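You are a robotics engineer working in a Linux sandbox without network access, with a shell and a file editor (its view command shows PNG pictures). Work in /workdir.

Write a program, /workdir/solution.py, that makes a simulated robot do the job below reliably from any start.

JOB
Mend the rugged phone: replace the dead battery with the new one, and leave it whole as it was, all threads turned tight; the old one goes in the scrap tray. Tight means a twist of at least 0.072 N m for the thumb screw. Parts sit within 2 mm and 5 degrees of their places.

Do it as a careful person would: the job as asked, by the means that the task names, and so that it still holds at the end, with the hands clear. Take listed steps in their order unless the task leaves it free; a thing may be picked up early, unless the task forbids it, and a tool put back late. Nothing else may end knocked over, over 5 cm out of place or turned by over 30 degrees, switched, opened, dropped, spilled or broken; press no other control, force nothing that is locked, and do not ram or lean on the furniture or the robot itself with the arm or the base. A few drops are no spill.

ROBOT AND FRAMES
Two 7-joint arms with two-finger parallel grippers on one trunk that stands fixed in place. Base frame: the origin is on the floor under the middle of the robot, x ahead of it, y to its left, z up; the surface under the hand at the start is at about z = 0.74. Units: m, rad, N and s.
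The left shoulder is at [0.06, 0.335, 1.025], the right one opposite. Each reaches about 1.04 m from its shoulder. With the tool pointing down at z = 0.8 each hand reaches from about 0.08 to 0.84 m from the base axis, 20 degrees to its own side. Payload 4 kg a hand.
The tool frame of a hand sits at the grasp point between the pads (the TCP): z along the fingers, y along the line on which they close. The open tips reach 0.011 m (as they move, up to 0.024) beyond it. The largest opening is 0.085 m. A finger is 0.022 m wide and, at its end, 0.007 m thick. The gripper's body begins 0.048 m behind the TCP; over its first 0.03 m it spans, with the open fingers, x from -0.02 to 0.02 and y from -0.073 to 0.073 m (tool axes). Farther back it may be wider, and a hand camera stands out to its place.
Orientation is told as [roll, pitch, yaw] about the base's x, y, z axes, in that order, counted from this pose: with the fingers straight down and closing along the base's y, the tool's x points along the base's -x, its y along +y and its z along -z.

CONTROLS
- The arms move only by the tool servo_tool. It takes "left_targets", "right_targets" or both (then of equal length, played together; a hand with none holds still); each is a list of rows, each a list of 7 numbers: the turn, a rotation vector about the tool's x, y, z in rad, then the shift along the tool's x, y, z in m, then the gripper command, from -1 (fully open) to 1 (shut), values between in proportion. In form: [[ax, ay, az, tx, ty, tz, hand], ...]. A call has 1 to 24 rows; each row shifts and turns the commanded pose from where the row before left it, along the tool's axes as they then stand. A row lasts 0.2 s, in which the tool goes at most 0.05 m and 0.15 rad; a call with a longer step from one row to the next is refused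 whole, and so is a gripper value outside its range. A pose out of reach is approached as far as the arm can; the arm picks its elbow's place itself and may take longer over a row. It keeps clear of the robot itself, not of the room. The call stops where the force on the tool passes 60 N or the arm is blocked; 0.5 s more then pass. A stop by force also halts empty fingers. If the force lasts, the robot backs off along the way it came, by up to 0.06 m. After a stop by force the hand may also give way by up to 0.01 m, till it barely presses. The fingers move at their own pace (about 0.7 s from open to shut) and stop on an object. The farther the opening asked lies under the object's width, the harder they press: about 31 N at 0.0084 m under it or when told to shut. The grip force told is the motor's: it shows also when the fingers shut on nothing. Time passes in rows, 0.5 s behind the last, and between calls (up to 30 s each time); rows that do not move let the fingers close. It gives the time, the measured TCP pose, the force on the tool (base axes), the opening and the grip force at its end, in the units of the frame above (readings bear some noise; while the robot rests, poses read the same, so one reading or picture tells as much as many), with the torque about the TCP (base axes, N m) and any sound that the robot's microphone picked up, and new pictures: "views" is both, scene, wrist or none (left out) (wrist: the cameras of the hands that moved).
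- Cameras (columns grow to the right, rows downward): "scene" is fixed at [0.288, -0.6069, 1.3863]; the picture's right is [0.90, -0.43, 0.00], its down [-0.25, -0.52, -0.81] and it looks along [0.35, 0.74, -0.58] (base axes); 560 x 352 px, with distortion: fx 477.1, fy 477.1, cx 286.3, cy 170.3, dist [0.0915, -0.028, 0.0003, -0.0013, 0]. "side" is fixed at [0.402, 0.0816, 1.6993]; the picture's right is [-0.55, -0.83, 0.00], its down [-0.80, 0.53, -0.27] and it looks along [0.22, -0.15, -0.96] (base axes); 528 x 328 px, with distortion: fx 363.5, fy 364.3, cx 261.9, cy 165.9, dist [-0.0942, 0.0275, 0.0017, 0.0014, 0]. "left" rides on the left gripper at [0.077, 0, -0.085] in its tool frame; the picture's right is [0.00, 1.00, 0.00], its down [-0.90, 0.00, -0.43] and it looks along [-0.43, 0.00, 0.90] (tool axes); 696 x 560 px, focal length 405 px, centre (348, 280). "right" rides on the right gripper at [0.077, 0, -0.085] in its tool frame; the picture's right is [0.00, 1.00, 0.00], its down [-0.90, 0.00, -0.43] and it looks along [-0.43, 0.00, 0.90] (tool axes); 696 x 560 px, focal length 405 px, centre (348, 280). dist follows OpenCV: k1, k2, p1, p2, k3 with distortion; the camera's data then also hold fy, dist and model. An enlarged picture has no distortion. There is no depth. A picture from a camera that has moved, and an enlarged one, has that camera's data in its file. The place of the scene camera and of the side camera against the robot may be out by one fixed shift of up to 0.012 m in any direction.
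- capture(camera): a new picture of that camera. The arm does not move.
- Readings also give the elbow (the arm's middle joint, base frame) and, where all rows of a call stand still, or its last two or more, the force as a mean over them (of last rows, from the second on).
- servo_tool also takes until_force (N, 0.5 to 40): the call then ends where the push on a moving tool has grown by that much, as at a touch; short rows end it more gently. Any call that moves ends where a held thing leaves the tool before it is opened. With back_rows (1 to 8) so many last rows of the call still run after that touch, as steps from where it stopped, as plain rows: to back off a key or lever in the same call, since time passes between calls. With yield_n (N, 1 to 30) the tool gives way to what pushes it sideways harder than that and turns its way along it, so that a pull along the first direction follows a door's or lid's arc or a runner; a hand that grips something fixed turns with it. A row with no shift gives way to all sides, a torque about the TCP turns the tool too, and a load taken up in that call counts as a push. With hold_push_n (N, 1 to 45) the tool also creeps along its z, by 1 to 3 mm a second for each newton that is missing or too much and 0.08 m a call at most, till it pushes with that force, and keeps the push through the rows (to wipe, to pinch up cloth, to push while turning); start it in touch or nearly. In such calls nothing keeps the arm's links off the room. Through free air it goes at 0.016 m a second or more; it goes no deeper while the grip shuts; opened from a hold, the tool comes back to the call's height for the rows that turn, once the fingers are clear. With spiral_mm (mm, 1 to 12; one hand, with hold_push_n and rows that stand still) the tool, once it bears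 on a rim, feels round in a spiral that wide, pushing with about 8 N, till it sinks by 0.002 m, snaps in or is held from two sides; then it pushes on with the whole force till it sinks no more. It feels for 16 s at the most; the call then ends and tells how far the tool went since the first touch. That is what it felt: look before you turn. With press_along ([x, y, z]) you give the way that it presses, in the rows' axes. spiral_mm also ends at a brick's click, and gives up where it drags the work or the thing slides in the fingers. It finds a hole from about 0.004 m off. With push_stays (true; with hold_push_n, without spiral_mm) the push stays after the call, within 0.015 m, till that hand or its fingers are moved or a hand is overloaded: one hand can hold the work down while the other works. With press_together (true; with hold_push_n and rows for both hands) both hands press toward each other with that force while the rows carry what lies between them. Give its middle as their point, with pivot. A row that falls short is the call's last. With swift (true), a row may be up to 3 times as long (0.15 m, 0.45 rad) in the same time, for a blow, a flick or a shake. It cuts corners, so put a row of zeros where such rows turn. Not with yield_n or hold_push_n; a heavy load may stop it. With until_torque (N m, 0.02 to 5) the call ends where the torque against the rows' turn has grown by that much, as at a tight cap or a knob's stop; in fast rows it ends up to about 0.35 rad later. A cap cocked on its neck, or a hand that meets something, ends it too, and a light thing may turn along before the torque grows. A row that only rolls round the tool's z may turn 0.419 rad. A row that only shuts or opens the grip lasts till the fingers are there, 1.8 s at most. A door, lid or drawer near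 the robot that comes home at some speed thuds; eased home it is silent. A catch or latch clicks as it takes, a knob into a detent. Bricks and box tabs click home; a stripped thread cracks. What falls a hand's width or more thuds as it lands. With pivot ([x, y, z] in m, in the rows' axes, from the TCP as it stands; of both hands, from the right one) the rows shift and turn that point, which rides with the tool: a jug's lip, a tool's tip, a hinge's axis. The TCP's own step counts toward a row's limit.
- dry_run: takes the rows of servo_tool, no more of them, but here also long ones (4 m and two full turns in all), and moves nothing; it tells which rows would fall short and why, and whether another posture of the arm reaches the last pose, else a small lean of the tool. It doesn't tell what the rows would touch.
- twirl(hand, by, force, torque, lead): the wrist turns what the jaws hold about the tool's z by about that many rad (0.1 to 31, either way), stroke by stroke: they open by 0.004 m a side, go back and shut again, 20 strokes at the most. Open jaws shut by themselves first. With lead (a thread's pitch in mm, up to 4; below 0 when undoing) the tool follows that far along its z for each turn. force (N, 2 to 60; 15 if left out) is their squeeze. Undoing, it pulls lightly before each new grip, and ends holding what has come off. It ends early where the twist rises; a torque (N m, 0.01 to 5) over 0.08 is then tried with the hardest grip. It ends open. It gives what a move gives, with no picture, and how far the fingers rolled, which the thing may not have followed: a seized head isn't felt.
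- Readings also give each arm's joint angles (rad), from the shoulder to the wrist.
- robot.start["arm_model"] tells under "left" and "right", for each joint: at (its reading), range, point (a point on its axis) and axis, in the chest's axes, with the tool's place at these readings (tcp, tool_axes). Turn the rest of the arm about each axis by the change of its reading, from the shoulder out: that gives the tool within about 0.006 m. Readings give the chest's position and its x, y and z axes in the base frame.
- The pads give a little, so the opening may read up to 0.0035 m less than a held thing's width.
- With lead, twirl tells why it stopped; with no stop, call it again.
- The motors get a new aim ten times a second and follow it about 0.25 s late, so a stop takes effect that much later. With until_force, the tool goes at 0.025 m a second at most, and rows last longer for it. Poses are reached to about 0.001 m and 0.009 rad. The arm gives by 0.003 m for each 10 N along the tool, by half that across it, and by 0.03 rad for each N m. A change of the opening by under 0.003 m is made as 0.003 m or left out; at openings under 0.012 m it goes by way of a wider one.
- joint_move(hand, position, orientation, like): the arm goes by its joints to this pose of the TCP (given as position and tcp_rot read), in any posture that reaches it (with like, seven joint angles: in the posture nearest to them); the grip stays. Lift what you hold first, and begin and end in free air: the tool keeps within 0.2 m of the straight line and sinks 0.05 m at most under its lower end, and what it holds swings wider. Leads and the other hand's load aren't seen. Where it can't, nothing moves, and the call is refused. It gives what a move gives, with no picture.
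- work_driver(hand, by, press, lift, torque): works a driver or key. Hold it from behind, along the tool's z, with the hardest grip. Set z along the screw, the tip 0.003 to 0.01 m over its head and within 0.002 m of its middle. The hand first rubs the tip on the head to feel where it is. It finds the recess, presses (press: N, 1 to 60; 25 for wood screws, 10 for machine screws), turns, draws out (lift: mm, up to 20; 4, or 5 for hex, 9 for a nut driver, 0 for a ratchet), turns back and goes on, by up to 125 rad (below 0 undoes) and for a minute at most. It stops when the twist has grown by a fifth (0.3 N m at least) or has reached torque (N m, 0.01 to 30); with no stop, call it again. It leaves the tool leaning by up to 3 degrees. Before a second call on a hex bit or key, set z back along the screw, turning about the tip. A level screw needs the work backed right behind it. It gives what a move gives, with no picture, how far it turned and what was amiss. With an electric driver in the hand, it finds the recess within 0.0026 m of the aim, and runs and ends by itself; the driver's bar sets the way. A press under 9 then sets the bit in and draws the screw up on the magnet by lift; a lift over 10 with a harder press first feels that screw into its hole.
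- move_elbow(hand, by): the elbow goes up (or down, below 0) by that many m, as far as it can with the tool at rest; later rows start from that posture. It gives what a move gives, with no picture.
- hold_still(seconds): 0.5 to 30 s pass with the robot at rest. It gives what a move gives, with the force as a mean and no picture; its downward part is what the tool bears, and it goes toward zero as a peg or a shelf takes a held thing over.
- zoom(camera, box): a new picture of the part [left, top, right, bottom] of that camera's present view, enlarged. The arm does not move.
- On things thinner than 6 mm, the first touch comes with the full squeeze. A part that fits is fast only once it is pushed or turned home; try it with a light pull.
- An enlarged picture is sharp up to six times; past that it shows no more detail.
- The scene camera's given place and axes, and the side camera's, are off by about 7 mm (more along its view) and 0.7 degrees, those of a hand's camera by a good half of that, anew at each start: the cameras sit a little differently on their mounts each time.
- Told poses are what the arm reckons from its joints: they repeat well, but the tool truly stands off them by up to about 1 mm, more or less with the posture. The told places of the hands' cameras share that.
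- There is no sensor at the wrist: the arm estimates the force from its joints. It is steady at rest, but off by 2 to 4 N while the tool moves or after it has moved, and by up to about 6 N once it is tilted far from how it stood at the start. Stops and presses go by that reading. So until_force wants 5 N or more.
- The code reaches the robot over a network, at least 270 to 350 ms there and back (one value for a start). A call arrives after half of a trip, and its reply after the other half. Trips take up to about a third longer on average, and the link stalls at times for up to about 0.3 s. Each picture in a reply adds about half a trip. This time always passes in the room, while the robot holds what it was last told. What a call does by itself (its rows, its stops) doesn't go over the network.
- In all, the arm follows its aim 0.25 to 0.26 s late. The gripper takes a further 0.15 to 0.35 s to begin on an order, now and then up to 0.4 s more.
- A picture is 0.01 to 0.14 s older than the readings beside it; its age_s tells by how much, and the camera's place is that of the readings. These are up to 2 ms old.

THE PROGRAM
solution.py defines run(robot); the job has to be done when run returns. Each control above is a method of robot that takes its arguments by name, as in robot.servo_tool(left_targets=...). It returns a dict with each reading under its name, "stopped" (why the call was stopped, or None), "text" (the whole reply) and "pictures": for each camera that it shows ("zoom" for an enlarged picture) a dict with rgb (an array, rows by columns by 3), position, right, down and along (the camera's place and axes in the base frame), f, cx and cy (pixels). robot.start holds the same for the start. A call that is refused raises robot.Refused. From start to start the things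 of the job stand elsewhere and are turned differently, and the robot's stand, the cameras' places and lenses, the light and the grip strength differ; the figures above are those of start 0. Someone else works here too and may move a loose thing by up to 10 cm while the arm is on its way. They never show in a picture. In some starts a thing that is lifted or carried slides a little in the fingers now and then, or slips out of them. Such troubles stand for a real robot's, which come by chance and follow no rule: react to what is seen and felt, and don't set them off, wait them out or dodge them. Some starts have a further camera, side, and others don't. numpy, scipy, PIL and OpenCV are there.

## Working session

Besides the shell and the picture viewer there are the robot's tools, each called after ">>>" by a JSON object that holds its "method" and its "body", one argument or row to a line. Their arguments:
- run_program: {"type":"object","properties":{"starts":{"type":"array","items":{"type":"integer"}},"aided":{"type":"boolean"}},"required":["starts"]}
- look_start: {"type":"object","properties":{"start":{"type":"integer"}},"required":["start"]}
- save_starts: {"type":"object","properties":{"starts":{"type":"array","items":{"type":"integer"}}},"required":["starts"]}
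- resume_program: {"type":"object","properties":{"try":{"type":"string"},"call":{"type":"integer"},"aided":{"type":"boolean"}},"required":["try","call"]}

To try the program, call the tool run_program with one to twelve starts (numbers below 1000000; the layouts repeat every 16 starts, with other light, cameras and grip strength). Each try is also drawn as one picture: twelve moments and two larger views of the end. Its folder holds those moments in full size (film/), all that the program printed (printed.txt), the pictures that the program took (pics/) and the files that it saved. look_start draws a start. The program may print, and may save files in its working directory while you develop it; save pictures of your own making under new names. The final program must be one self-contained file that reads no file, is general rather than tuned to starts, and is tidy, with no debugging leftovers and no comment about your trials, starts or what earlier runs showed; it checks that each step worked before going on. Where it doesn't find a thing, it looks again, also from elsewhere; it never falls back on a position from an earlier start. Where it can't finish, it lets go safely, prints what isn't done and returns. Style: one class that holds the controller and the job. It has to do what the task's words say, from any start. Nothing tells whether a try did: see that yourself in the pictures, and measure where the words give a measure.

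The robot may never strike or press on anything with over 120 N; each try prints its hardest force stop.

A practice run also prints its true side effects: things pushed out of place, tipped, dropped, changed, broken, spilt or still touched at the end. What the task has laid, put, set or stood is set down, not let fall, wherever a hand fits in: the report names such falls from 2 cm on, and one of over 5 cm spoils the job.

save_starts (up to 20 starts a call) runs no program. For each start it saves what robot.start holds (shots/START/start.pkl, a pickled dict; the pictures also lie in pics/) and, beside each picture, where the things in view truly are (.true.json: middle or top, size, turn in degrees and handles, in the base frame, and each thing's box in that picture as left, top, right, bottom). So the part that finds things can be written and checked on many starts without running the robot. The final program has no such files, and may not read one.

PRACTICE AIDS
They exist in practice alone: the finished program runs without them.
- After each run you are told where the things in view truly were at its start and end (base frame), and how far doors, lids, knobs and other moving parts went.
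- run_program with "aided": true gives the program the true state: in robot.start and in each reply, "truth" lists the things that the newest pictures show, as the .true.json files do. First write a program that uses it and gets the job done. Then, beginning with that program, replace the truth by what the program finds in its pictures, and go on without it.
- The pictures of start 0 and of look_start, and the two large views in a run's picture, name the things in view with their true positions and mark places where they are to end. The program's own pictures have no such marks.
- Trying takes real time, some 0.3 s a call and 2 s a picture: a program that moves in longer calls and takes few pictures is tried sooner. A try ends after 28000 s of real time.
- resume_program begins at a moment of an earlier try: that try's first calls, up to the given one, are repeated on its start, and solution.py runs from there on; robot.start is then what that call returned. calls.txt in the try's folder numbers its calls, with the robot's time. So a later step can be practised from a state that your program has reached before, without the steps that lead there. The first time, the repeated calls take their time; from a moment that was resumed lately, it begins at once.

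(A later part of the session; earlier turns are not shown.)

View /workdir/m_side.png

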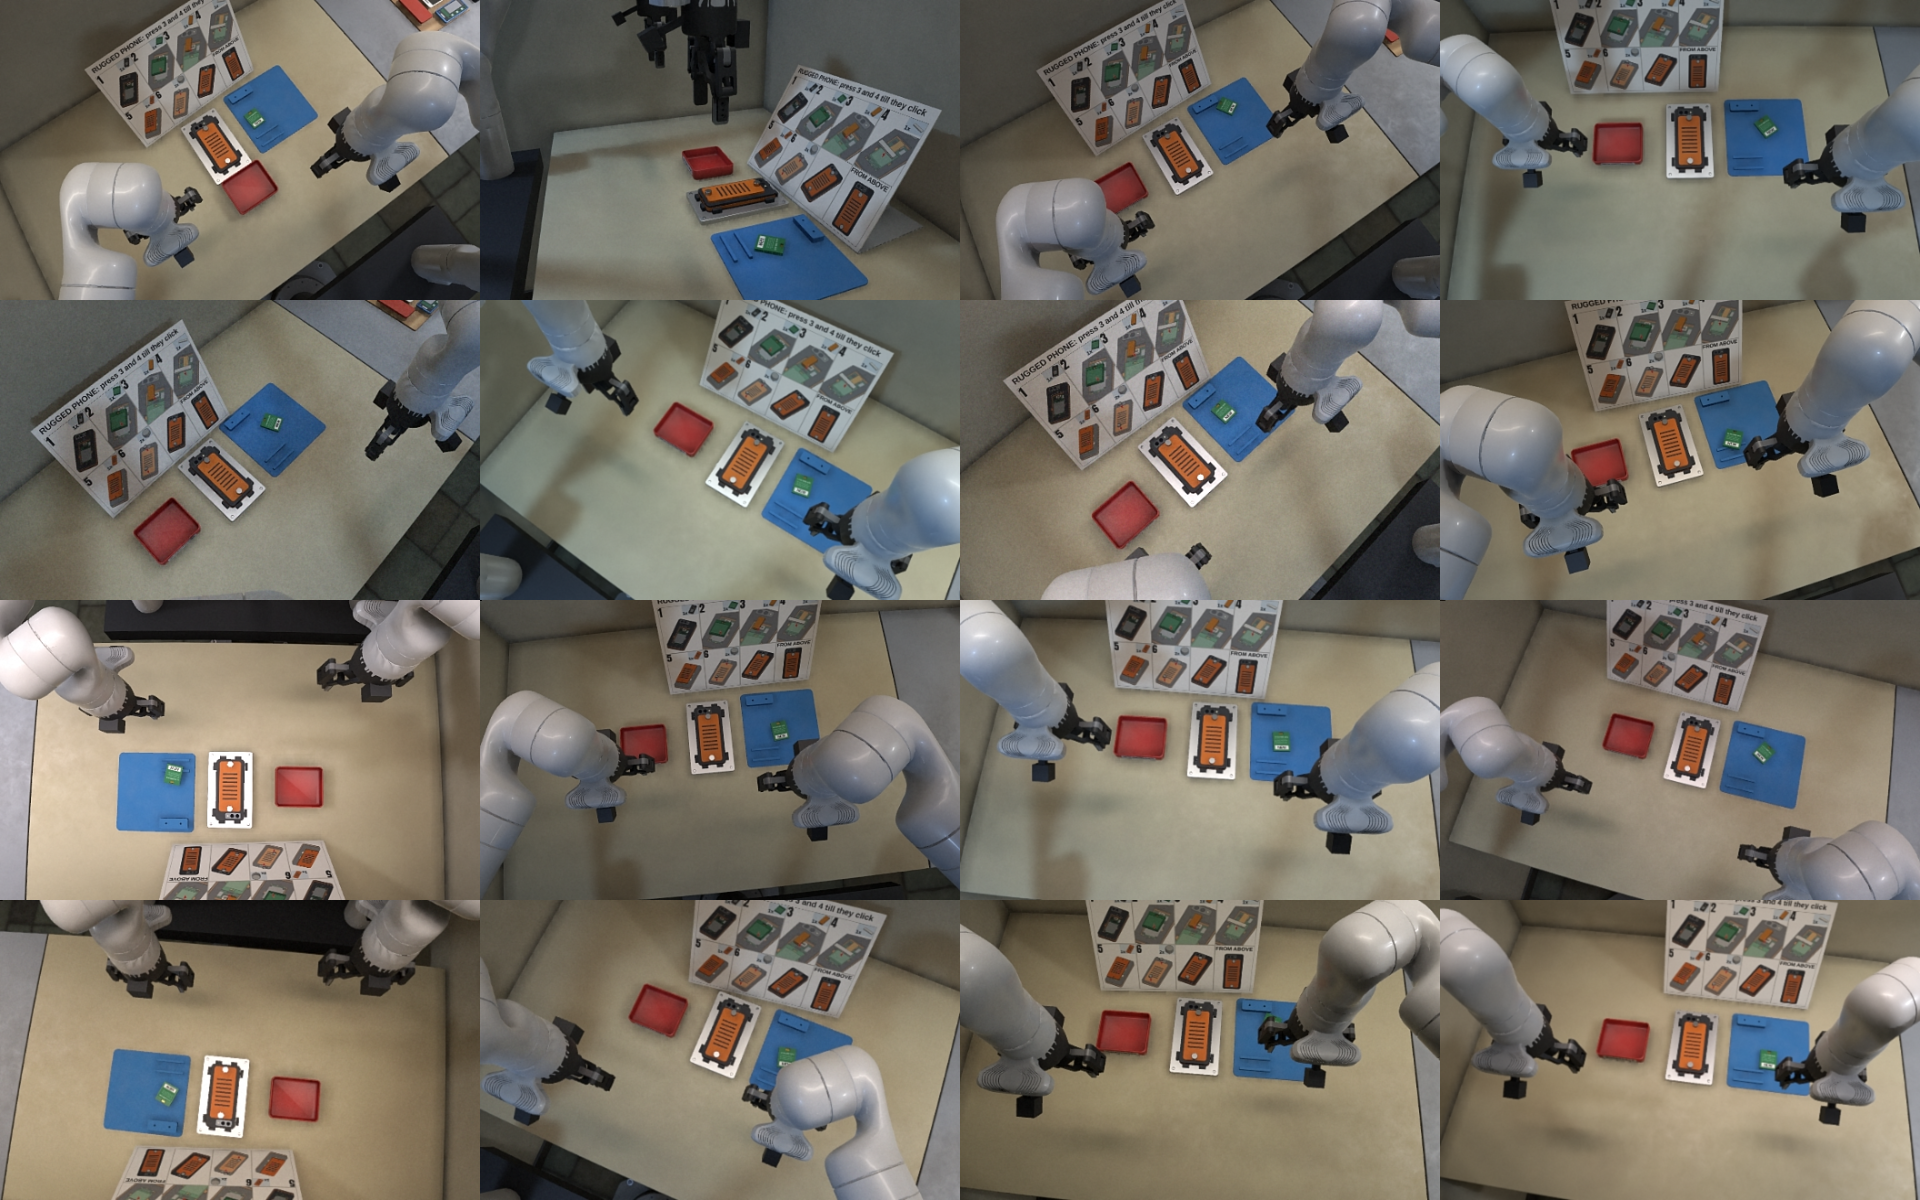

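View /workdir/m_scene.png

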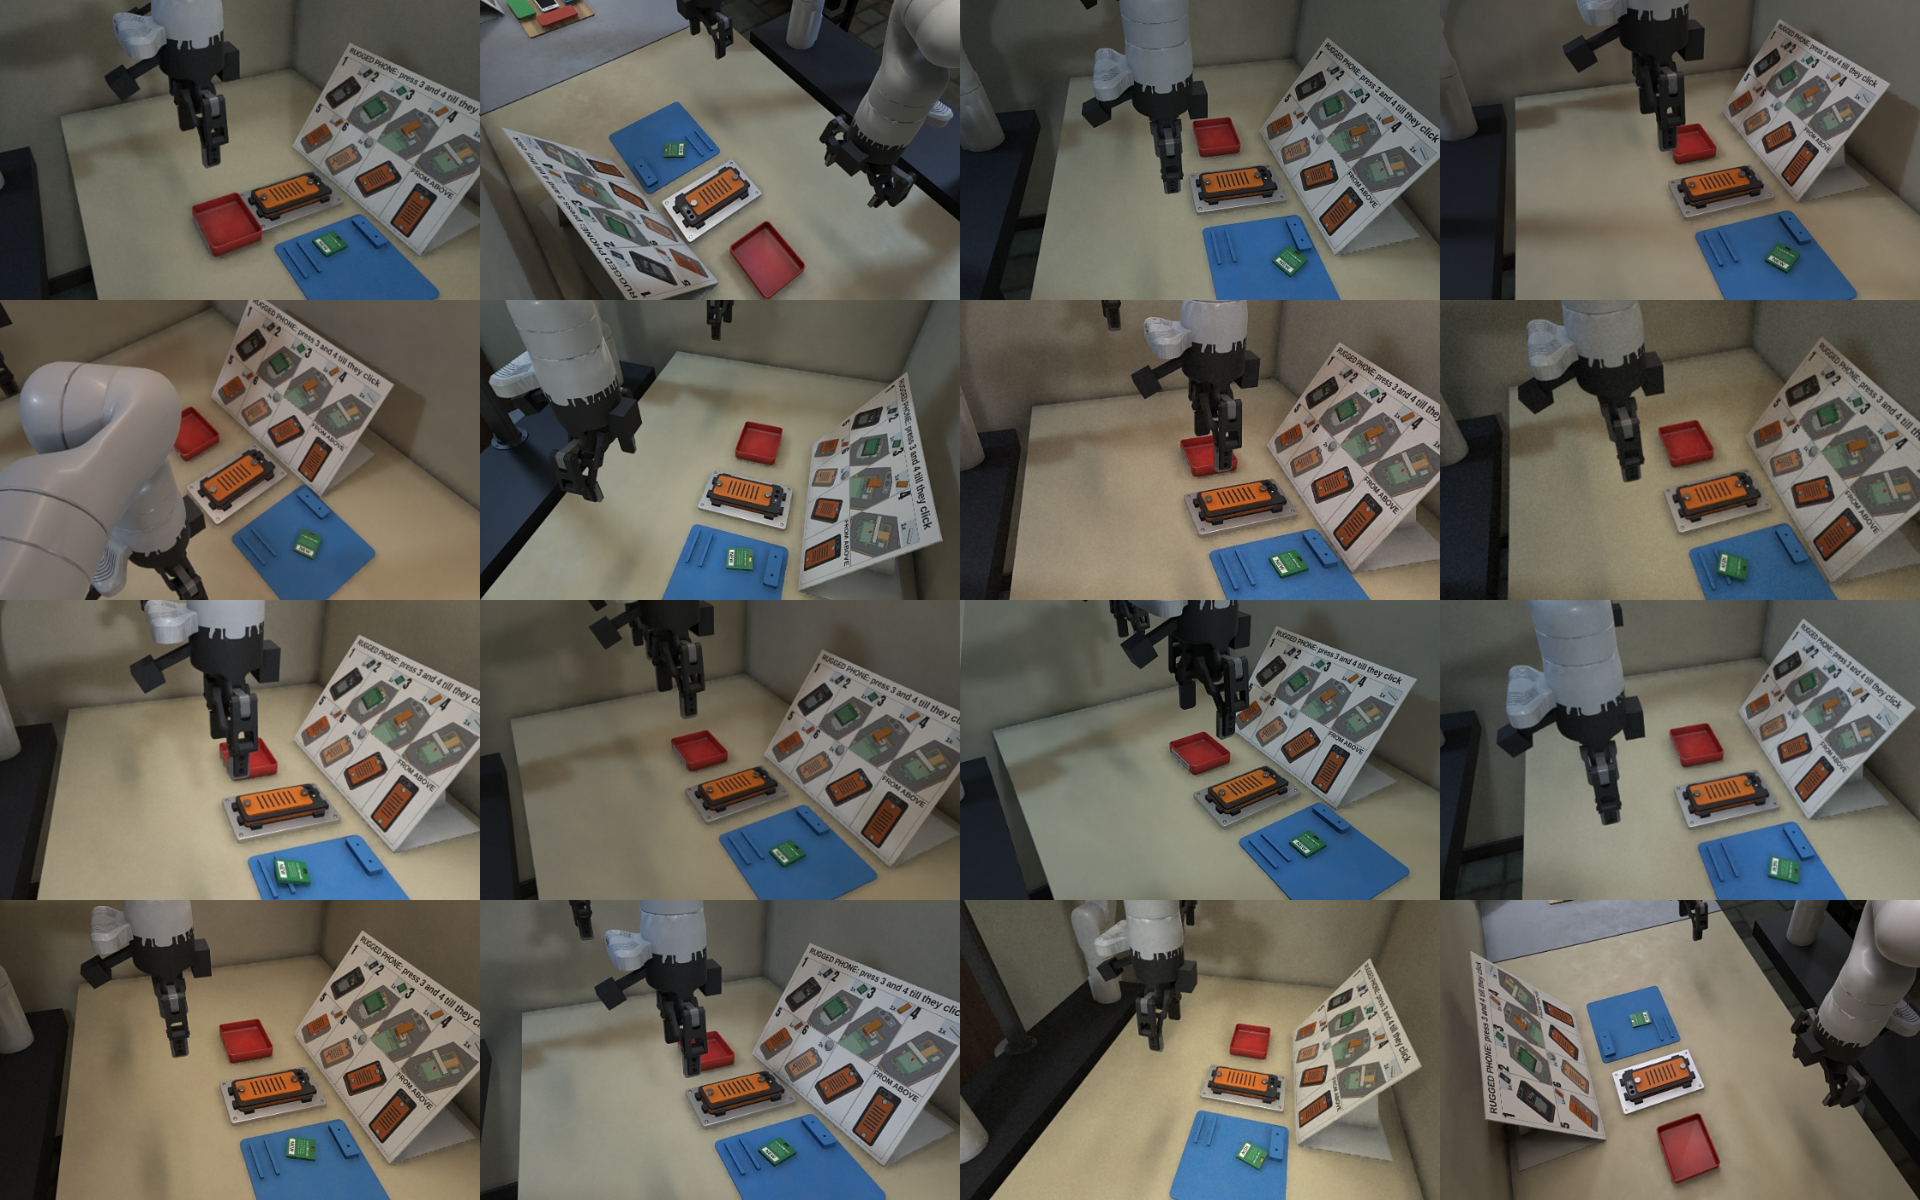

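```bash
cd /workdir; cat > lib.py <<'E'
import numpy as np, cv2, pickle, json
from scipy.spatial.transform import Rotation as Rot
R0=np.diag([-1.,1.,-1.])
def ori(roll=0,pitch=0,yaw=0): return Rot.from_euler('xyz',[roll,pitch,yaw]).as_matrix()@R0
def g_of(w): return float(np.clip(1-2*w/0.085,-1,1))
class A:
    def __init__(s,robot,verbose=True):
        s.r=robot; s.last=robot.start; s.g={'left':-1,'right':-1}; s.v=verbose; s.n=0
    def pose(s,h='right'):
        return np.array(s.last[h+'_position']), ori(*s.last[h+'_tcp_rot'])
    def log(s,tag,h='right'):
        r=s.last
        extra=[l for l in r['text'].split('\n') if not l.startswith(('left_','right_','chest','clock'))]
        print(f"[{s.n}] {tag} t={r['clock']} p={r[h+'_position']} rot={r[h+'_tcp_rot']} F={r[h+'_wrist_force']} T={r[h+'_ft_torque']} w={r[h+'_width']} gf={r[h+'_gripper_force']} stop={r['stopped']}",extra)
    def call(s,name,h='right',tag='',**k):
        r=getattr(s.r,name)(**k); s.n+=1
        if 'right_position' in r:
            s.last=r; s.log(tag or name,h)
        return r
    def rows(s,p0,R0_,p1,R1,g,step=0.04,rstep=0.14):
        rv=Rot.from_matrix(R0_.T@R1).as_rotvec()
        n=max(1,int(np.ceil(max(np.linalg.norm(p1-p0)/step,np.linalg.norm(rv)/rstep))))
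        out=[];R=R0_
        for i in range(n):
            d=R.T@((p1-p0)/n)
            out.append([*map(float,rv/n),*map(float,d),g])
            R=R@Rot.from_rotvec(rv/n).as_matrix()
        return out
    def move(s,p,R=None,w=None,h='right',step=0.04,still=0,tag='move',**k):
        p0,Rc=s.pose(h)
        if R is None: R=Rc
        if w is not None: s.g[h]=g_of(w)
        rows=s.rows(p0,Rc,np.array(p,float),R,s.g[h],step)+[[0,0,0,0,0,0,s.g[h]]]*still
        while rows:
            r=s.call('servo_tool',h,tag,**{h+'_targets':rows[:24]},**k); rows=rows[24:]
            if r['stopped']: break
        return r
    def rel(s,d,**k):
        return s.move(s.pose(k.get('h','right'))[0]+np.array(d),**k)
    def grip(s,w,h='right',**k):
        s.g[h]=g_of(w)
        return s.call('servo_tool',h,f'grip {w}',**{h+'_targets':[[0,0,0,0,0,0,s.g[h]]]},**k)
    def cap(s,c='right'):
        r=s.call('capture',camera=c); s.truth(r); return r['pictures'][c]
    def zoom(s,box,c='right'):
        r=s.call('zoom',camera=c,box=[int(b) for b in box]); return r['pictures']['zoom']
    def truth(s,r):
        if 'truth' in r: s.tr=r['truth']
    def ptruth(s):
        for t in s.tr: print('    ',{k:v for k,v in t.items() if k!='box'})
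def proj(pic,P):
    d=np.asarray(P,float)-pic['position']
    z=d@np.array(pic['along'])
    return np.stack([pic['cx']+pic['f']*(d@np.array(pic['right']))/z,pic['cy']+pic['f']*(d@np.array(pic['down']))/z],-1)
E
cat > solution.py <<'E'
import sys; sys.path.insert(0,'/workdir')
from lib import *
def run(robot):
    a=A(robot)
    a.move([0.72,-0.05,1.0],ori(0,-0.6,0))
    a.cap()
    for box in [[100,100,350,300],[250,100,500,300],[400,100,650,300]]: pass
    a.move([0.70,-0.05,1.05],ori(0,-0.6,0))
    a.cap()
    a.move([0.66,-0.02,0.85],ori(0,0,0))
    a.cap()
    a.move([0.68,-0.17,0.85],ori(0,0,0))
    a.cap()
E
```

```text
(no output)
```

>>> {"method": "run_program", "body": {
  "starts": [0],
  "aided": true
}}

```text
start 0: the program ran to its end; ended at 10 s after 8 calls; force stops 0; side effects: none; picture: runs/003_start0/film.png
truly, at the start (base frame, m): new battery middle [0.683, -0.166, 0.747], turned -86.0 degrees; back cover middle [0.669, -0.02, 0.769], turned -90.0 degrees; thumb screw middle [0.61, -0.02, 0.775], turned -90.0 degrees; thumb screw middle [0.728, -0.02, 0.775], turned -90.0 degrees; fix scrap top [0.516, -0.033, 0.744], turned -90.0 degrees; scrap tray middle [0.516, -0.033, 0.755], turned -90.0 degrees; rugged phone middle [0.678, -0.02, 0.762], turned -90.0 degrees
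truly, at the end (base frame, m): new battery middle [0.683, -0.166, 0.747], turned -86.0 degrees; back cover middle [0.669, -0.02, 0.769], turned -90.0 degrees; thumb screw middle [0.61, -0.02, 0.775], turned -90.0 degrees; thumb screw middle [0.728, -0.02, 0.775], turned -90.0 degrees; fix scrap top [0.516, -0.033, 0.744], turned -90.0 degrees; rugged phone middle [0.678, -0.02, 0.762], turned -90.0 degrees; scrap tray middle [0.516, -0.033, 0.755], turned -90.0 degrees; leaflet middle [0.902, -0.044, 0.873], turned -86.0 degrees
[1] move t=2.8 p=[0.7198, -0.0493, 1.0] rot=[0.0, -0.595, 0.0] F=[-0.8, -0.6, -0.3] T=[0.01, -0.21, 0.25] w=0.0852 gf=0.0 stop=None ["right joints allow a turn about the tool's z of: [6.283, -1.047]"]
[3] move t=4.5 p=[0.7, -0.0515, 1.05] rot=[0.002, -0.602, -0.002] F=[-1.9, -1.1, 2.1] T=[0.2, -0.2, 0.31] w=0.0852 gf=0.0 stop=None ["right joints allow a turn about the tool's z of: [6.283, -0.873]"]
[5] move t=7.1 p=[0.6602, -0.0196, 0.8495] rot=[0.0, -0.002, -0.002] F=[-1.8, -0.8, -0.6] T=[0.21, -0.21, 0.04] w=0.0852 gf=0.1 stop=None ["right joints allow a turn about the tool's z of: [5.934, -0.698]"]
[7] move t=9.2 p=[0.6803, -0.1698, 0.8502] rot=[0.004, -0.004, 0.0] F=[-2.5, -0.2, -0.1] T=[-0.01, -0.34, -0.04] w=0.0852 gf=0.0 stop=None ["right joints allow a turn about the tool's z of: [6.283, -0.524]"]
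```

```bash
cd /workdir; ls runs/003_start0/pics; cat runs/003_start0/calls.txt | cut -c1-300; python3 - <<'E'
import cv2,numpy as np
a=[cv2.imread(f'/workdir/runs/003_start0/pics/00{i}_right.png') for i in (1,2,3,4)]
print([x is None for x in a])
E
```

```text
000_left.json
000_left.png
000_right.json
000_right.png
000_scene.json
000_scene.png
000_side.json
000_side.png
002_right.json
002_right.png
004_right.json
004_right.png
007_right.json
007_right.png
009_right.json
009_right.png
1 2.8 s servo_tool
2 3.1 s capture
3 4.5 s servo_tool
4 4.9 s capture
5 7.1 s servo_tool
6 7.4 s capture
7 9.2 s servo_tool
8 9.6 s capture
[True, False, True, False][ WARN:0@0.013] global loadsave.cpp:275 findDecoder imread_('/workdir/runs/003_start0/pics/001_right.png'): can't open/read file: check file path/integrity
[ WARN:0@0.031] global loadsave.cpp:275 findDecoder imread_('/workdir/runs/003_start0/pics/003_right.png'): can't open/read file: check file path/integrity
```

```bash
cd /workdir; python3 - <<'E'
import cv2,numpy as np
a=[cv2.imread(f'/workdir/runs/003_start0/pics/00{i}_right.png')[::-1,::-1] for i in (2,4,7,9)]
cv2.imwrite('v.png',np.vstack([np.hstack(a[:2]),np.hstack(a[2:])]))
E
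```

```text
(no output)
```

View /workdir/v.png

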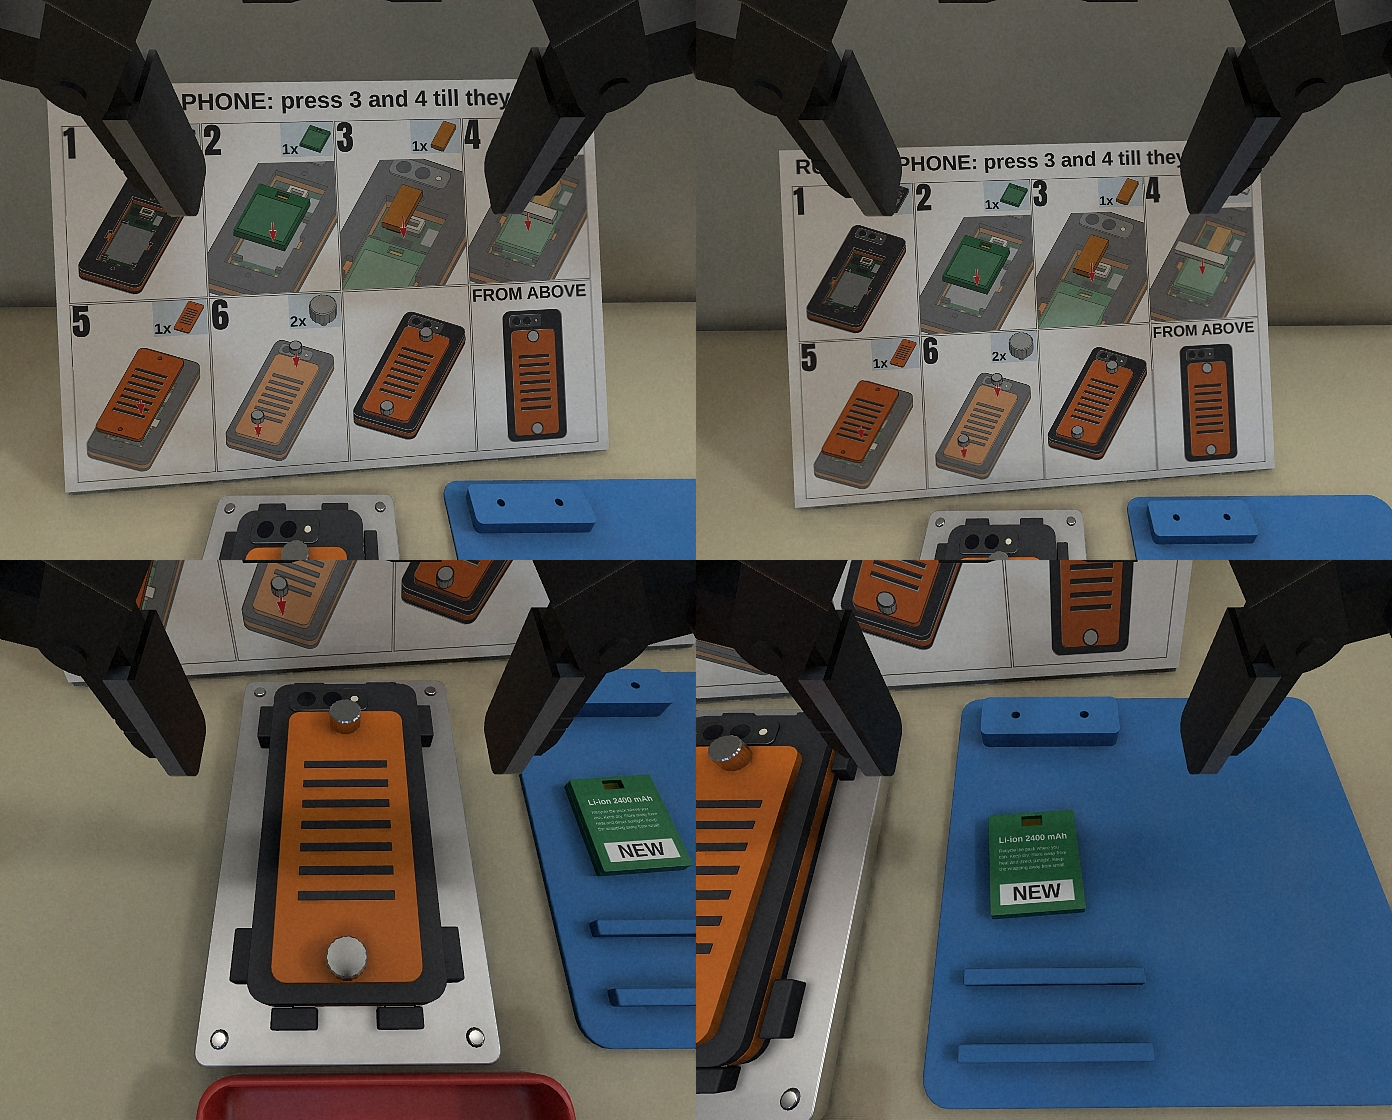

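```bash
cd /workdir; cat > solution.py <<'E'
import sys; sys.path.insert(0,'/workdir')
from lib import *
def run(robot):
    a=A(robot)
    a.move([0.72,0.03,1.03],ori(0,-0.75,0))
    a.cap()
    ims=[]
    for P in [(0.89,0.115,0.91),(0.897,0.01,0.91)]:
        u,v=proj(a.cap(),P); ims.append(a.zoom([u-100,v-80,u+100,v+80])['rgb'])
    a.move([0.72,-0.14,1.03],ori(0,-0.75,0))
    for P in [(0.903,-0.095,0.91),(0.91,-0.2,0.91)]:
        u,v=proj(a.cap(),P); ims.append(a.zoom([u-100,v-80,u+100,v+80])['rgb'])
    ims=[i[::-1,::-1,::-1] for i in ims]
    cv2.imwrite('/workdir/v.png',np.vstack([np.hstack(ims[:2]),np.hstack(ims[2:])]))
E
```

```text
(no output)
```

>>> {"method": "run_program", "body": {
  "starts": [0],
  "aided": true
}}

```text
start 0: the program ran to its end; ended at 9 s after 11 calls; force stops 0; side effects: none; picture: runs/004_start0/film.png
truly, at the start (base frame, m): new battery middle [0.683, -0.166, 0.747], turned -86.0 degrees; back cover middle [0.669, -0.02, 0.769], turned -90.0 degrees; thumb screw middle [0.61, -0.02, 0.775], turned -90.0 degrees; thumb screw middle [0.728, -0.02, 0.775], turned -90.0 degrees; fix scrap top [0.516, -0.033, 0.744], turned -90.0 degrees; scrap tray middle [0.516, -0.033, 0.755], turned -90.0 degrees; rugged phone middle [0.678, -0.02, 0.762], turned -90.0 degrees
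truly, at the end (base frame, m): new battery middle [0.683, -0.166, 0.747], turned -86.0 degrees; back cover middle [0.669, -0.02, 0.769], turned -90.0 degrees; thumb screw middle [0.61, -0.02, 0.775], turned -90.0 degrees; thumb screw middle [0.728, -0.02, 0.775], turned -90.0 degrees; fix scrap top [0.516, -0.033, 0.744], turned -90.0 degrees; leaflet middle [0.902, -0.044, 0.873], turned -86.0 degrees; rugged phone middle [0.678, -0.02, 0.762], turned -90.0 degrees; scrap tray middle [0.516, -0.033, 0.755], turned -90.0 degrees
[1] move t=2.6 p=[0.7194, 0.0303, 1.0296] rot=[0.0, -0.738, 0.0] F=[-1.3, -0.4, 1.2] T=[0.2, -0.31, 0.22] w=0.0852 gf=0.0 stop=None ["right joints allow a turn about the tool's z of: [6.109, -1.222]"]
[7] move t=7.1 p=[0.7203, -0.1402, 1.0307] rot=[0.005, -0.761, -0.004] F=[-2.5, -1.2, 1.1] T=[0.11, -0.03, 0.17] w=0.0852 gf=0.1 stop=None ["right joints allow a turn about the tool's z of: [6.283, -1.047]"]
```

View /workdir/v.png

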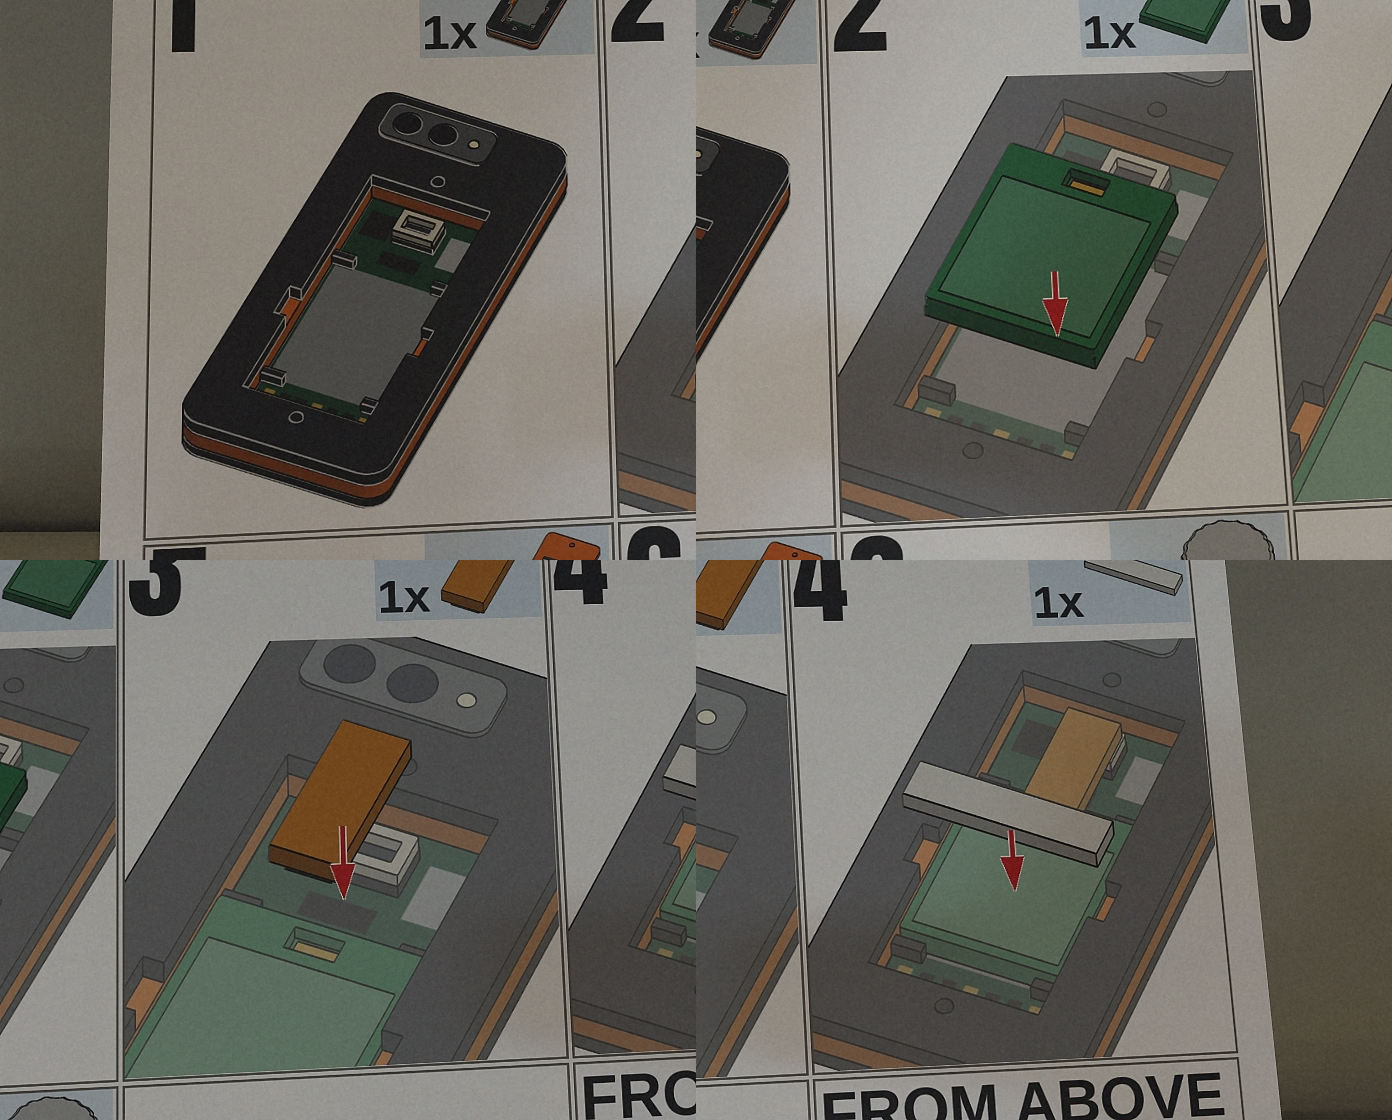

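```bash
cd /workdir; cat > solution.py <<'E'
import sys; sys.path.insert(0,'/workdir')
from lib import *
def run(robot):
    a=A(robot)
    a.move([0.5,-0.2,0.80],ori(0,0,0))
    for w in (0.085,0.065,0.055,0.045,0.03,0.016,0.008,0.0):
        a.grip(w); a.cap()
        a.move([0.5,-0.2,0.770],still=2)
        a.move([0.5,-0.2,0.742],step=0.0015,until_force=6,still=0)
        a.call('hold_still',seconds=0.5)
        a.move([0.5,-0.2,0.79])
    a.move([0.61,-0.02,0.85],w=0.03)
    a.move([0.61,-0.02,0.80],still=2)
    a.cap()
    a.call('twirl',hand='right',by=-6.28,force=30,lead=-0.7)
    a.cap(); a.ptruth()
E
```

```text
(no output)
```

>>> {"method": "run_program", "body": {
  "starts": [0],
  "aided": true
}}

```text
start 0: the program ran to its end; ended at 113 s after 54 calls; force stops 0; side effects: none; picture: runs/005_start0/film.png
truly, at the start (base frame, m): new battery middle [0.683, -0.166, 0.747], turned -86.0 degrees; back cover middle [0.669, -0.02, 0.769], turned -90.0 degrees; thumb screw middle [0.61, -0.02, 0.775], turned -90.0 degrees; thumb screw middle [0.728, -0.02, 0.775], turned -90.0 degrees; fix scrap top [0.516, -0.033, 0.744], turned -90.0 degrees; scrap tray middle [0.516, -0.033, 0.755], turned -90.0 degrees; rugged phone middle [0.678, -0.02, 0.762], turned -90.0 degrees
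truly, at the end (base frame, m): new battery middle [0.683, -0.166, 0.747], turned -86.0 degrees; back cover middle [0.669, -0.02, 0.769], turned -90.0 degrees; thumb screw middle [0.61, -0.021, 0.776], turned -90.0 degrees; thumb screw middle [0.728, -0.02, 0.775], turned -90.0 degrees; fix scrap top [0.516, -0.033, 0.744], turned -90.0 degrees; rugged phone middle [0.678, -0.02, 0.762], turned -90.0 degrees; scrap tray middle [0.516, -0.033, 0.755], turned -90.0 degrees; leaflet middle [0.902, -0.044, 0.873], turned -86.0 degrees
[-0.07, -0.33, 0.12] w=0.0 gf=25.4 stop=stopped in row 8 (right hand): the force on the tool changed by as much as was asked; the commanded pose now lies on the row's line, as far along as the tool got ["right joints allow a turn about the tool's z of: [6.283, -1.222]", "stopped in row 8 (right hand): the force on the tool changed by as much as was asked; the commanded pose now lies on the row's line, as far along as the tool got"]
[48] hold_still t=69.8 p=[0.5007, -0.2, 0.7639] rot=[0.001, -0.001, 0.0] F=[-1.2, -0.1, 0.1] T=[-0.07, -0.33, 0.11] w=0.0 gf=24.9 stop=None []
[49] move t=70.8 p=[0.4993, -0.1996, 0.7893] rot=[0.001, -0.003, 0.0] F=[-2.5, -0.7, -0.8] T=[0.13, -0.42, 0.05] w=0.0 gf=24.6 stop=None ["right joints allow a turn about the tool's z of: [6.283, -1.222]"]
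[50] move t=72.9 p=[0.6105, -0.0206, 0.8495] rot=[-0.002, 0.001, -0.002] F=[-0.5, -1.9, 0.1] T=[0.18, -0.18, 0.01] w=0.03 gf=0.2 stop=None ["right joints allow a turn about the tool's z of: [6.109, -0.873]"]
[51] move t=74.6 p=[0.61, -0.0199, 0.8009] rot=[0.002, -0.001, 0.0] F=[-1.8, 1.6, 0.6] T=[-0.14, -0.61, 0.04] w=0.03 gf=0.2 stop=None ["right joints allow a turn about the tool's z of: [6.109, -0.873]"]
[53] twirl t=112.5 p=[0.6093, -0.0207, 0.8024] rot=[0.0, -0.009, -0.004] F=[-2.1, -0.3, -1.0] T=[0.22, -0.47, 0.03] w=0.024 gf=0.0 stop=None ['fingers rolled: -6.283', 'strokes: 3']
     {'name': 'new battery', 'centre': [0.683, -0.166, 0.747], 'size': [0.045, 0.054, 0.007], 'yaw': -86.0, 'tilt': 0, 'foot_top_z': [0.744, 0.751]}
     {'name': 'back cover', 'centre': [0.669, -0.02, 0.769], 'size': [0.058, 0.134, 0.011], 'yaw': -90.0, 'tilt': 0, 'foot_top_z': [0.764, 0.775]}
     {'name': 'thumb screw', 'centre': [0.61, -0.021, 0.776], 'size': [0.016, 0.016, 0.018], 'yaw': -90.0, 'tilt': 0, 'foot_top_z': [0.767, 0.785]}
     {'name': 'thumb screw', 'centre': [0.728, -0.02, 0.775], 'size': [0.016, 0.016, 0.018], 'yaw': -90.0, 'tilt': 0, 'foot_top_z': [0.766, 0.784]}
     {'name': 'fix scrap', 'top': [0.516, -0.033, 0.744], 'size': [0.124, 0.104], 'yaw': -90.0}
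     {'name': 'rugged phone', 'centre': [0.678, -0.02, 0.762], 'size': [0.078, 0.166, 0.02], 'yaw': -90.0, 'tilt': 0, 'foot_top_z': [0.752, 0.771]}
     {'name': 'scrap tray', 'centre': [0.516, -0.033, 0.755], 'size': [0.13, 0.11, 0.03], 'yaw': -90.0, 'tilt': 0, 'foot_top_z': [0.74, 0.77]}
     {'name': 'leaflet', 'centre': [0.902, -0.044, 0.873], 'size': [0.42, 0.193, 0.265], 'yaw': -86.0, 'tilt': 0, 'foot_top_z': [0.74, 1.005]}
```

```bash
cd /workdir; sed -i 's/extra=\[l for l in r\[.text.\].split(.\\n.) if not l.startswith((.left_.,.right_.,.chest.,.clock.))\]/extra=[l[:150] for l in r["text"].split("\\n") if not l.startswith(("left_","right_","chest","clock","stopped","right joints","left joints"))]/' lib.py; sed -i "s/stop={r\['stopped'\]}/stop={(r['stopped'] or '')[:75]}/" lib.py; grep -n extra lib.py; cut -c1-170 runs/005_start0/printed.txt
```

```text
13:        extra=[l[:150] for l in r["text"].split("\n") if not l.startswith(("left_","right_","chest","clock","stopped","right joints","left joints"))]
14:        print(f"[{s.n}] {tag} t={r['clock']} p={r[h+'_position']} rot={r[h+'_tcp_rot']} F={r[h+'_wrist_force']} T={r[h+'_ft_torque']} w={r[h+'_width']} gf={r[h+'_gripper_force']} stop={(r['stopped'] or '')[:75]}",extra)
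[1] move t=2.4 p=[0.5001, -0.1996, 0.7999] rot=[0.0, 0.002, 0.0] F=[0.2, -0.7, 0.2] T=[0.05, -0.22, 0.0] w=0.0852 gf=0.0 stop=None ["right joints allow a turn about the t
[2] grip 0.085 t=3.5 p=[0.4996, -0.2005, 0.8] rot=[0.0, 0.0, 0.0] F=[-0.2, -0.9, -0.8] T=[0.12, -0.33, 0.11] w=0.0852 gf=0.0 stop=None ["right joints allow a turn about t
[4] move t=5.4 p=[0.5, -0.1995, 0.7703] rot=[0.0, 0.0, 0.0] F=[-0.7, -0.6, 0.5] T=[0.07, -0.23, 0.04] w=0.0852 gf=0.1 stop=None ["right joints allow a turn about the tool
[5] move t=9.6 p=[0.5, -0.1991, 0.7507] rot=[0.0, 0.0, 0.0] F=[-3.0, 0.2, -0.3] T=[0.0, -0.43, -0.04] w=0.0852 gf=0.5 stop=stopped in row 16 (right hand): the force on th
[6] hold_still t=10.9 p=[0.5002, -0.1993, 0.7508] rot=[0.0, 0.0, 0.0] F=[-2.6, 0.1, -0.7] T=[-0.01, -0.42, -0.03] w=0.0852 gf=0.1 stop=None []
[7] move t=11.9 p=[0.4997, -0.2006, 0.7901] rot=[0.0, -0.002, 0.0] F=[-2.3, -0.7, 0.0] T=[0.13, -0.45, -0.08] w=0.0852 gf=0.2 stop=None ["right joints allow a turn about 
[8] grip 0.065 t=13.4 p=[0.4998, -0.2005, 0.7898] rot=[0.0, 0.0, 0.0] F=[-2.4, -0.8, 0.1] T=[0.18, -0.47, -0.07] w=0.0653 gf=0.1 stop=None ["right joints allow a turn abo
[10] move t=15.3 p=[0.5004, -0.1997, 0.7701] rot=[0.0, 0.0, 0.0] F=[-2.2, -0.3, -1.3] T=[-0.02, -0.54, -0.01] w=0.0653 gf=0.1 stop=None ["right joints allow a turn about 
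[11] move t=18.2 p=[0.5004, -0.1998, 0.7574] rot=[0.0, 0.0, 0.0] F=[-3.4, -1.9, -0.7] T=[0.36, -0.51, -0.08] w=0.0653 gf=0.0 stop=stopped in row 10 (right hand): the forc
[12] hold_still t=19.6 p=[0.5004, -0.1998, 0.7574] rot=[0.0, 0.0, 0.0] F=[-3.3, -1.8, -1.1] T=[0.35, -0.5, -0.07] w=0.0653 gf=0.2 stop=None []
[13] move t=20.6 p=[0.4996, -0.2003, 0.7895] rot=[0.0, -0.002, 0.0] F=[-1.8, -1.6, -0.6] T=[0.25, -0.37, 0.1] w=0.0653 gf=0.1 stop=None ["right joints allow a turn about 
[14] grip 0.055 t=22.1 p=[0.4997, -0.2003, 0.7896] rot=[0.0, -0.002, 0.0] F=[-1.4, -1.7, -0.4] T=[0.29, -0.26, 0.03] w=0.0552 gf=0.1 stop=None ["right joints allow a turn
[16] move t=24.2 p=[0.5001, -0.1991, 0.7703] rot=[0.0, 0.0, 0.0] F=[-2.6, -1.3, 0.5] T=[0.16, -0.45, 0.2] w=0.0552 gf=0.1 stop=None ["right joints allow a turn about the 
[17] move t=27.5 p=[0.5003, -0.1992, 0.7598] rot=[0.0, 0.0, 0.0] F=[-2.1, 0.4, -0.3] T=[-0.14, -0.49, 0.09] w=0.0552 gf=0.4 stop=stopped in row 11 (right hand): the force
[18] hold_still t=28.8 p=[0.5004, -0.1993, 0.7598] rot=[0.0, 0.0, 0.0] F=[-2.2, 0.5, -0.9] T=[-0.14, -0.5, 0.09] w=0.0552 gf=0.2 stop=None []
[19] move t=29.8 p=[0.4996, -0.2004, 0.7891] rot=[0.0, -0.002, 0.0] F=[-1.7, -0.9, -1.1] T=[0.36, -0.41, 0.05] w=0.0552 gf=0.0 stop=None ["right joints allow a turn about
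[20] grip 0.045 t=31.3 p=[0.4998, -0.2005, 0.7895] rot=[0.0, -0.002, 0.0] F=[-1.7, -0.7, -0.9] T=[0.34, -0.41, 0.04] w=0.0451 gf=0.0 stop=None ["right joints allow a turn
[22] move t=33.2 p=[0.4996, -0.1998, 0.7702] rot=[0.0, -0.002, 0.0] F=[-0.7, -0.4, -0.7] T=[0.05, -0.17, 0.19] w=0.0451 gf=0.0 stop=None ["right joints allow a turn about
[23] move t=36.0 p=[0.5002, -0.1994, 0.7614] rot=[0.0, 0.0, 0.0] F=[-0.2, -0.9, -0.1] T=[0.21, -0.11, -0.01] w=0.0451 gf=0.4 stop=stopped in row 9 (right hand): the force
[24] hold_still t=37.3 p=[0.5002, -0.1995, 0.7614] rot=[0.0, -0.002, 0.0] F=[0.1, -1.0, -0.9] T=[0.23, -0.1, 0.01] w=0.0451 gf=0.0 stop=None []
[25] move t=38.4 p=[0.5002, -0.2008, 0.7904] rot=[0.0, -0.003, 0.0] F=[-2.1, -0.3, -1.0] T=[0.07, -0.45, -0.06] w=0.0451 gf=0.0 stop=None ["right joints allow a turn abou
[26] grip 0.03 t=39.8 p=[0.5002, -0.2006, 0.79] rot=[0.0, -0.001, 0.0] F=[-2.2, -0.3, -1.0] T=[0.07, -0.47, -0.06] w=0.03 gf=0.0 stop=None ["right joints allow a turn abo
[28] move t=41.8 p=[0.4997, -0.1997, 0.7703] rot=[0.0, -0.001, 0.0] F=[-1.7, 0.1, -0.6] T=[0.03, -0.39, -0.02] w=0.03 gf=0.1 stop=None ["right joints allow a turn about t
[29] move t=43.9 p=[0.5002, -0.1995, 0.7634] rot=[0.0, -0.001, 0.0] F=[-1.8, 0.4, 1.0] T=[-0.05, -0.45, 0.13] w=0.0305 gf=0.0 stop=stopped in row 7 (right hand): the forc
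[30] hold_still t=45.3 p=[0.5003, -0.1995, 0.7635] rot=[0.0, -0.001, 0.0] F=[-1.5, 0.5, 0.7] T=[-0.04, -0.46, 0.14] w=0.03 gf=0.1 stop=None []
[31] move t=46.4 p=[0.4993, -0.2001, 0.7903] rot=[0.001, -0.001, 0.0] F=[-2.7, 0.0, -0.2] T=[0.27, -0.41, -0.01] w=0.03 gf=0.0 stop=None ["right joints allow a turn about
[32] grip 0.016 t=47.8 p=[0.4996, -0.2001, 0.7902] rot=[0.001, -0.001, 0.0] F=[-2.5, 0.0, -0.3] T=[0.27, -0.4, -0.01] w=0.0161 gf=0.1 stop=None ["right joints allow a tur
[34] move t=49.8 p=[0.4996, -0.2006, 0.7694] rot=[0.001, -0.001, 0.0] F=[-2.1, -1.1, -1.5] T=[0.14, -0.36, 0.01] w=0.0161 gf=0.1 stop=None ["right joints allow a turn abo
[35] move t=52.1 p=[0.4995, -0.1999, 0.7641] rot=[0.0, -0.001, 0.0] F=[-2.1, 0.7, 0.1] T=[0.02, -0.51, 0.1] w=0.0161 gf=0.0 stop=stopped in row 8 (right hand): the force 
[36] hold_still t=53.5 p=[0.4994, -0.2001, 0.7641] rot=[0.0, -0.001, 0.0] F=[-2.4, 0.6, -0.4] T=[0.02, -0.52, 0.11] w=0.0161 gf=0.0 stop=None []
[37] move t=54.5 p=[0.5005, -0.2001, 0.7902] rot=[0.001, -0.003, 0.0] F=[-1.7, -0.1, -0.1] T=[-0.01, -0.35, -0.07] w=0.0161 gf=0.1 stop=None ["right joints allow a turn a
[38] grip 0.008 t=56.0 p=[0.5003, -0.1996, 0.79] rot=[0.001, -0.001, 0.0] F=[-1.6, 0.2, 0.2] T=[-0.08, -0.41, -0.06] w=0.0084 gf=0.1 stop=None ["right joints allow a turn
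[40] move t=57.9 p=[0.4994, -0.2005, 0.77] rot=[0.001, -0.001, 0.0] F=[-0.1, 0.0, 1.4] T=[0.01, -0.24, 0.05] w=0.0084 gf=0.0 stop=None ["right joints allow a turn about t
[41] move t=60.2 p=[0.5001, -0.2007, 0.764] rot=[0.001, -0.001, 0.0] F=[-0.9, -1.1, 1.0] T=[0.23, -0.27, 0.03] w=0.0084 gf=0.1 stop=stopped in row 7 (right hand): the for
[42] hold_still t=61.5 p=[0.5001, -0.2007, 0.764] rot=[0.001, -0.001, 0.0] F=[-0.9, -1.1, 0.5] T=[0.25, -0.26, 0.04] w=0.0084 gf=0.1 stop=None []
[43] move t=62.6 p=[0.4994, -0.2, 0.79] rot=[0.001, -0.003, 0.0] F=[-1.1, -1.8, 0.0] T=[0.3, -0.17, 0.09] w=0.0084 gf=0.1 stop=None ["right joints allow a turn about the 
[44] grip 0.0 t=63.9 p=[0.4995, -0.2001, 0.7897] rot=[0.001, -0.001, 0.0] F=[-1.1, -1.8, 0.0] T=[0.34, -0.19, 0.09] w=0.0 gf=25.0 stop=None ["right joints allow a turn ab
[46] move t=66.0 p=[0.5003, -0.1998, 0.7702] rot=[0.001, -0.001, 0.0] F=[-1.0, 0.1, -0.3] T=[-0.02, -0.25, 0.1] w=0.0 gf=24.9 stop=None ["right joints allow a turn about 
[47] move t=68.4 p=[0.5006, -0.1999, 0.7638] rot=[0.001, -0.001, 0.0] F=[-1.2, 0.0, 0.4] T=[-0.07, -0.33, 0.12] w=0.0 gf=25.4 stop=stopped in row 8 (right hand): the forc
[48] hold_still t=69.8 p=[0.5007, -0.2, 0.7639] rot=[0.001, -0.001, 0.0] F=[-1.2, -0.1, 0.1] T=[-0.07, -0.33, 0.11] w=0.0 gf=24.9 stop=None []
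[49] move t=70.8 p=[0.4993, -0.1996, 0.7893] rot=[0.001, -0.003, 0.0] F=[-2.5, -0.7, -0.8] T=[0.13, -0.42, 0.05] w=0.0 gf=24.6 stop=None ["right joints allow a turn about
[50] move t=72.9 p=[0.6105, -0.0206, 0.8495] rot=[-0.002, 0.001, -0.002] F=[-0.5, -1.9, 0.1] T=[0.18, -0.18, 0.01] w=0.03 gf=0.2 stop=None ["right joints allow a turn abo
[51] move t=74.6 p=[0.61, -0.0199, 0.8009] rot=[0.002, -0.001, 0.0] F=[-1.8, 1.6, 0.6] T=[-0.14, -0.61, 0.04] w=0.03 gf=0.2 stop=None ["right joints allow a turn about th
[53] twirl t=112.5 p=[0.6093, -0.0207, 0.8024] rot=[0.0, -0.009, -0.004] F=[-2.1, -0.3, -1.0] T=[0.22, -0.47, 0.03] w=0.024 gf=0.0 stop=None ['fingers rolled: -6.283', 's
     {'name': 'new battery', 'centre': [0.683, -0.166, 0.747], 'size': [0.045, 0.054, 0.007], 'yaw': -86.0, 'tilt': 0, 'foot_top_z': [0.744, 0.751]}
     {'name': 'back cover', 'centre': [0.669, -0.02, 0.769], 'size': [0.058, 0.134, 0.011], 'yaw': -90.0, 'tilt': 0, 'foot_top_z': [0.764, 0.775]}
     {'name': 'thumb screw', 'centre': [0.61, -0.021, 0.776], 'size': [0.016, 0.016, 0.018], 'yaw': -90.0, 'tilt': 0, 'foot_top_z': [0.767, 0.785]}
     {'name': 'thumb screw', 'centre': [0.728, -0.02, 0.775], 'size': [0.016, 0.016, 0.018], 'yaw': -90.0, 'tilt': 0, 'foot_top_z': [0.766, 0.784]}
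     {'name': 'fix scrap', 'top': [0.516, -0.033, 0.744], 'size': [0.124, 0.104], 'yaw': -90.0}
     {'name': 'rugged phone', 'centre': [0.678, -0.02, 0.762], 'size': [0.078, 0.166, 0.02], 'yaw': -90.0, 'tilt': 0, 'foot_top_z': [0.752, 0.771]}
     {'name': 'scrap tray', 'centre': [0.516, -0.033, 0.755], 'size': [0.13, 0.11, 0.03], 'yaw': -90.0, 'tilt': 0, 'foot_top_z': [0.74, 0.77]}
     {'name': 'leaflet', 'centre': [0.902, -0.044, 0.873], 'size': [0.42, 0.193, 0.265], 'yaw': -86.0, 'tilt': 0, 'foot_top_z': [0.74, 1.005]}
```

```bash
cd /workdir; cat > solution.py <<'E'
import sys; sys.path.insert(0,'/workdir')
from lib import *
def run(robot):
    a=A(robot)
    a.move([0.61,-0.02,0.85],ori(),w=0.03)
    a.move([0.61,-0.02,0.7995],still=2)
    a.cap()
    r=a.call('twirl',hand='right',by=-31,force=30,lead=-1.0)
    print(r['text'], list(r))
    a.cap(); a.ptruth()
E
```

```text
(no output)
```

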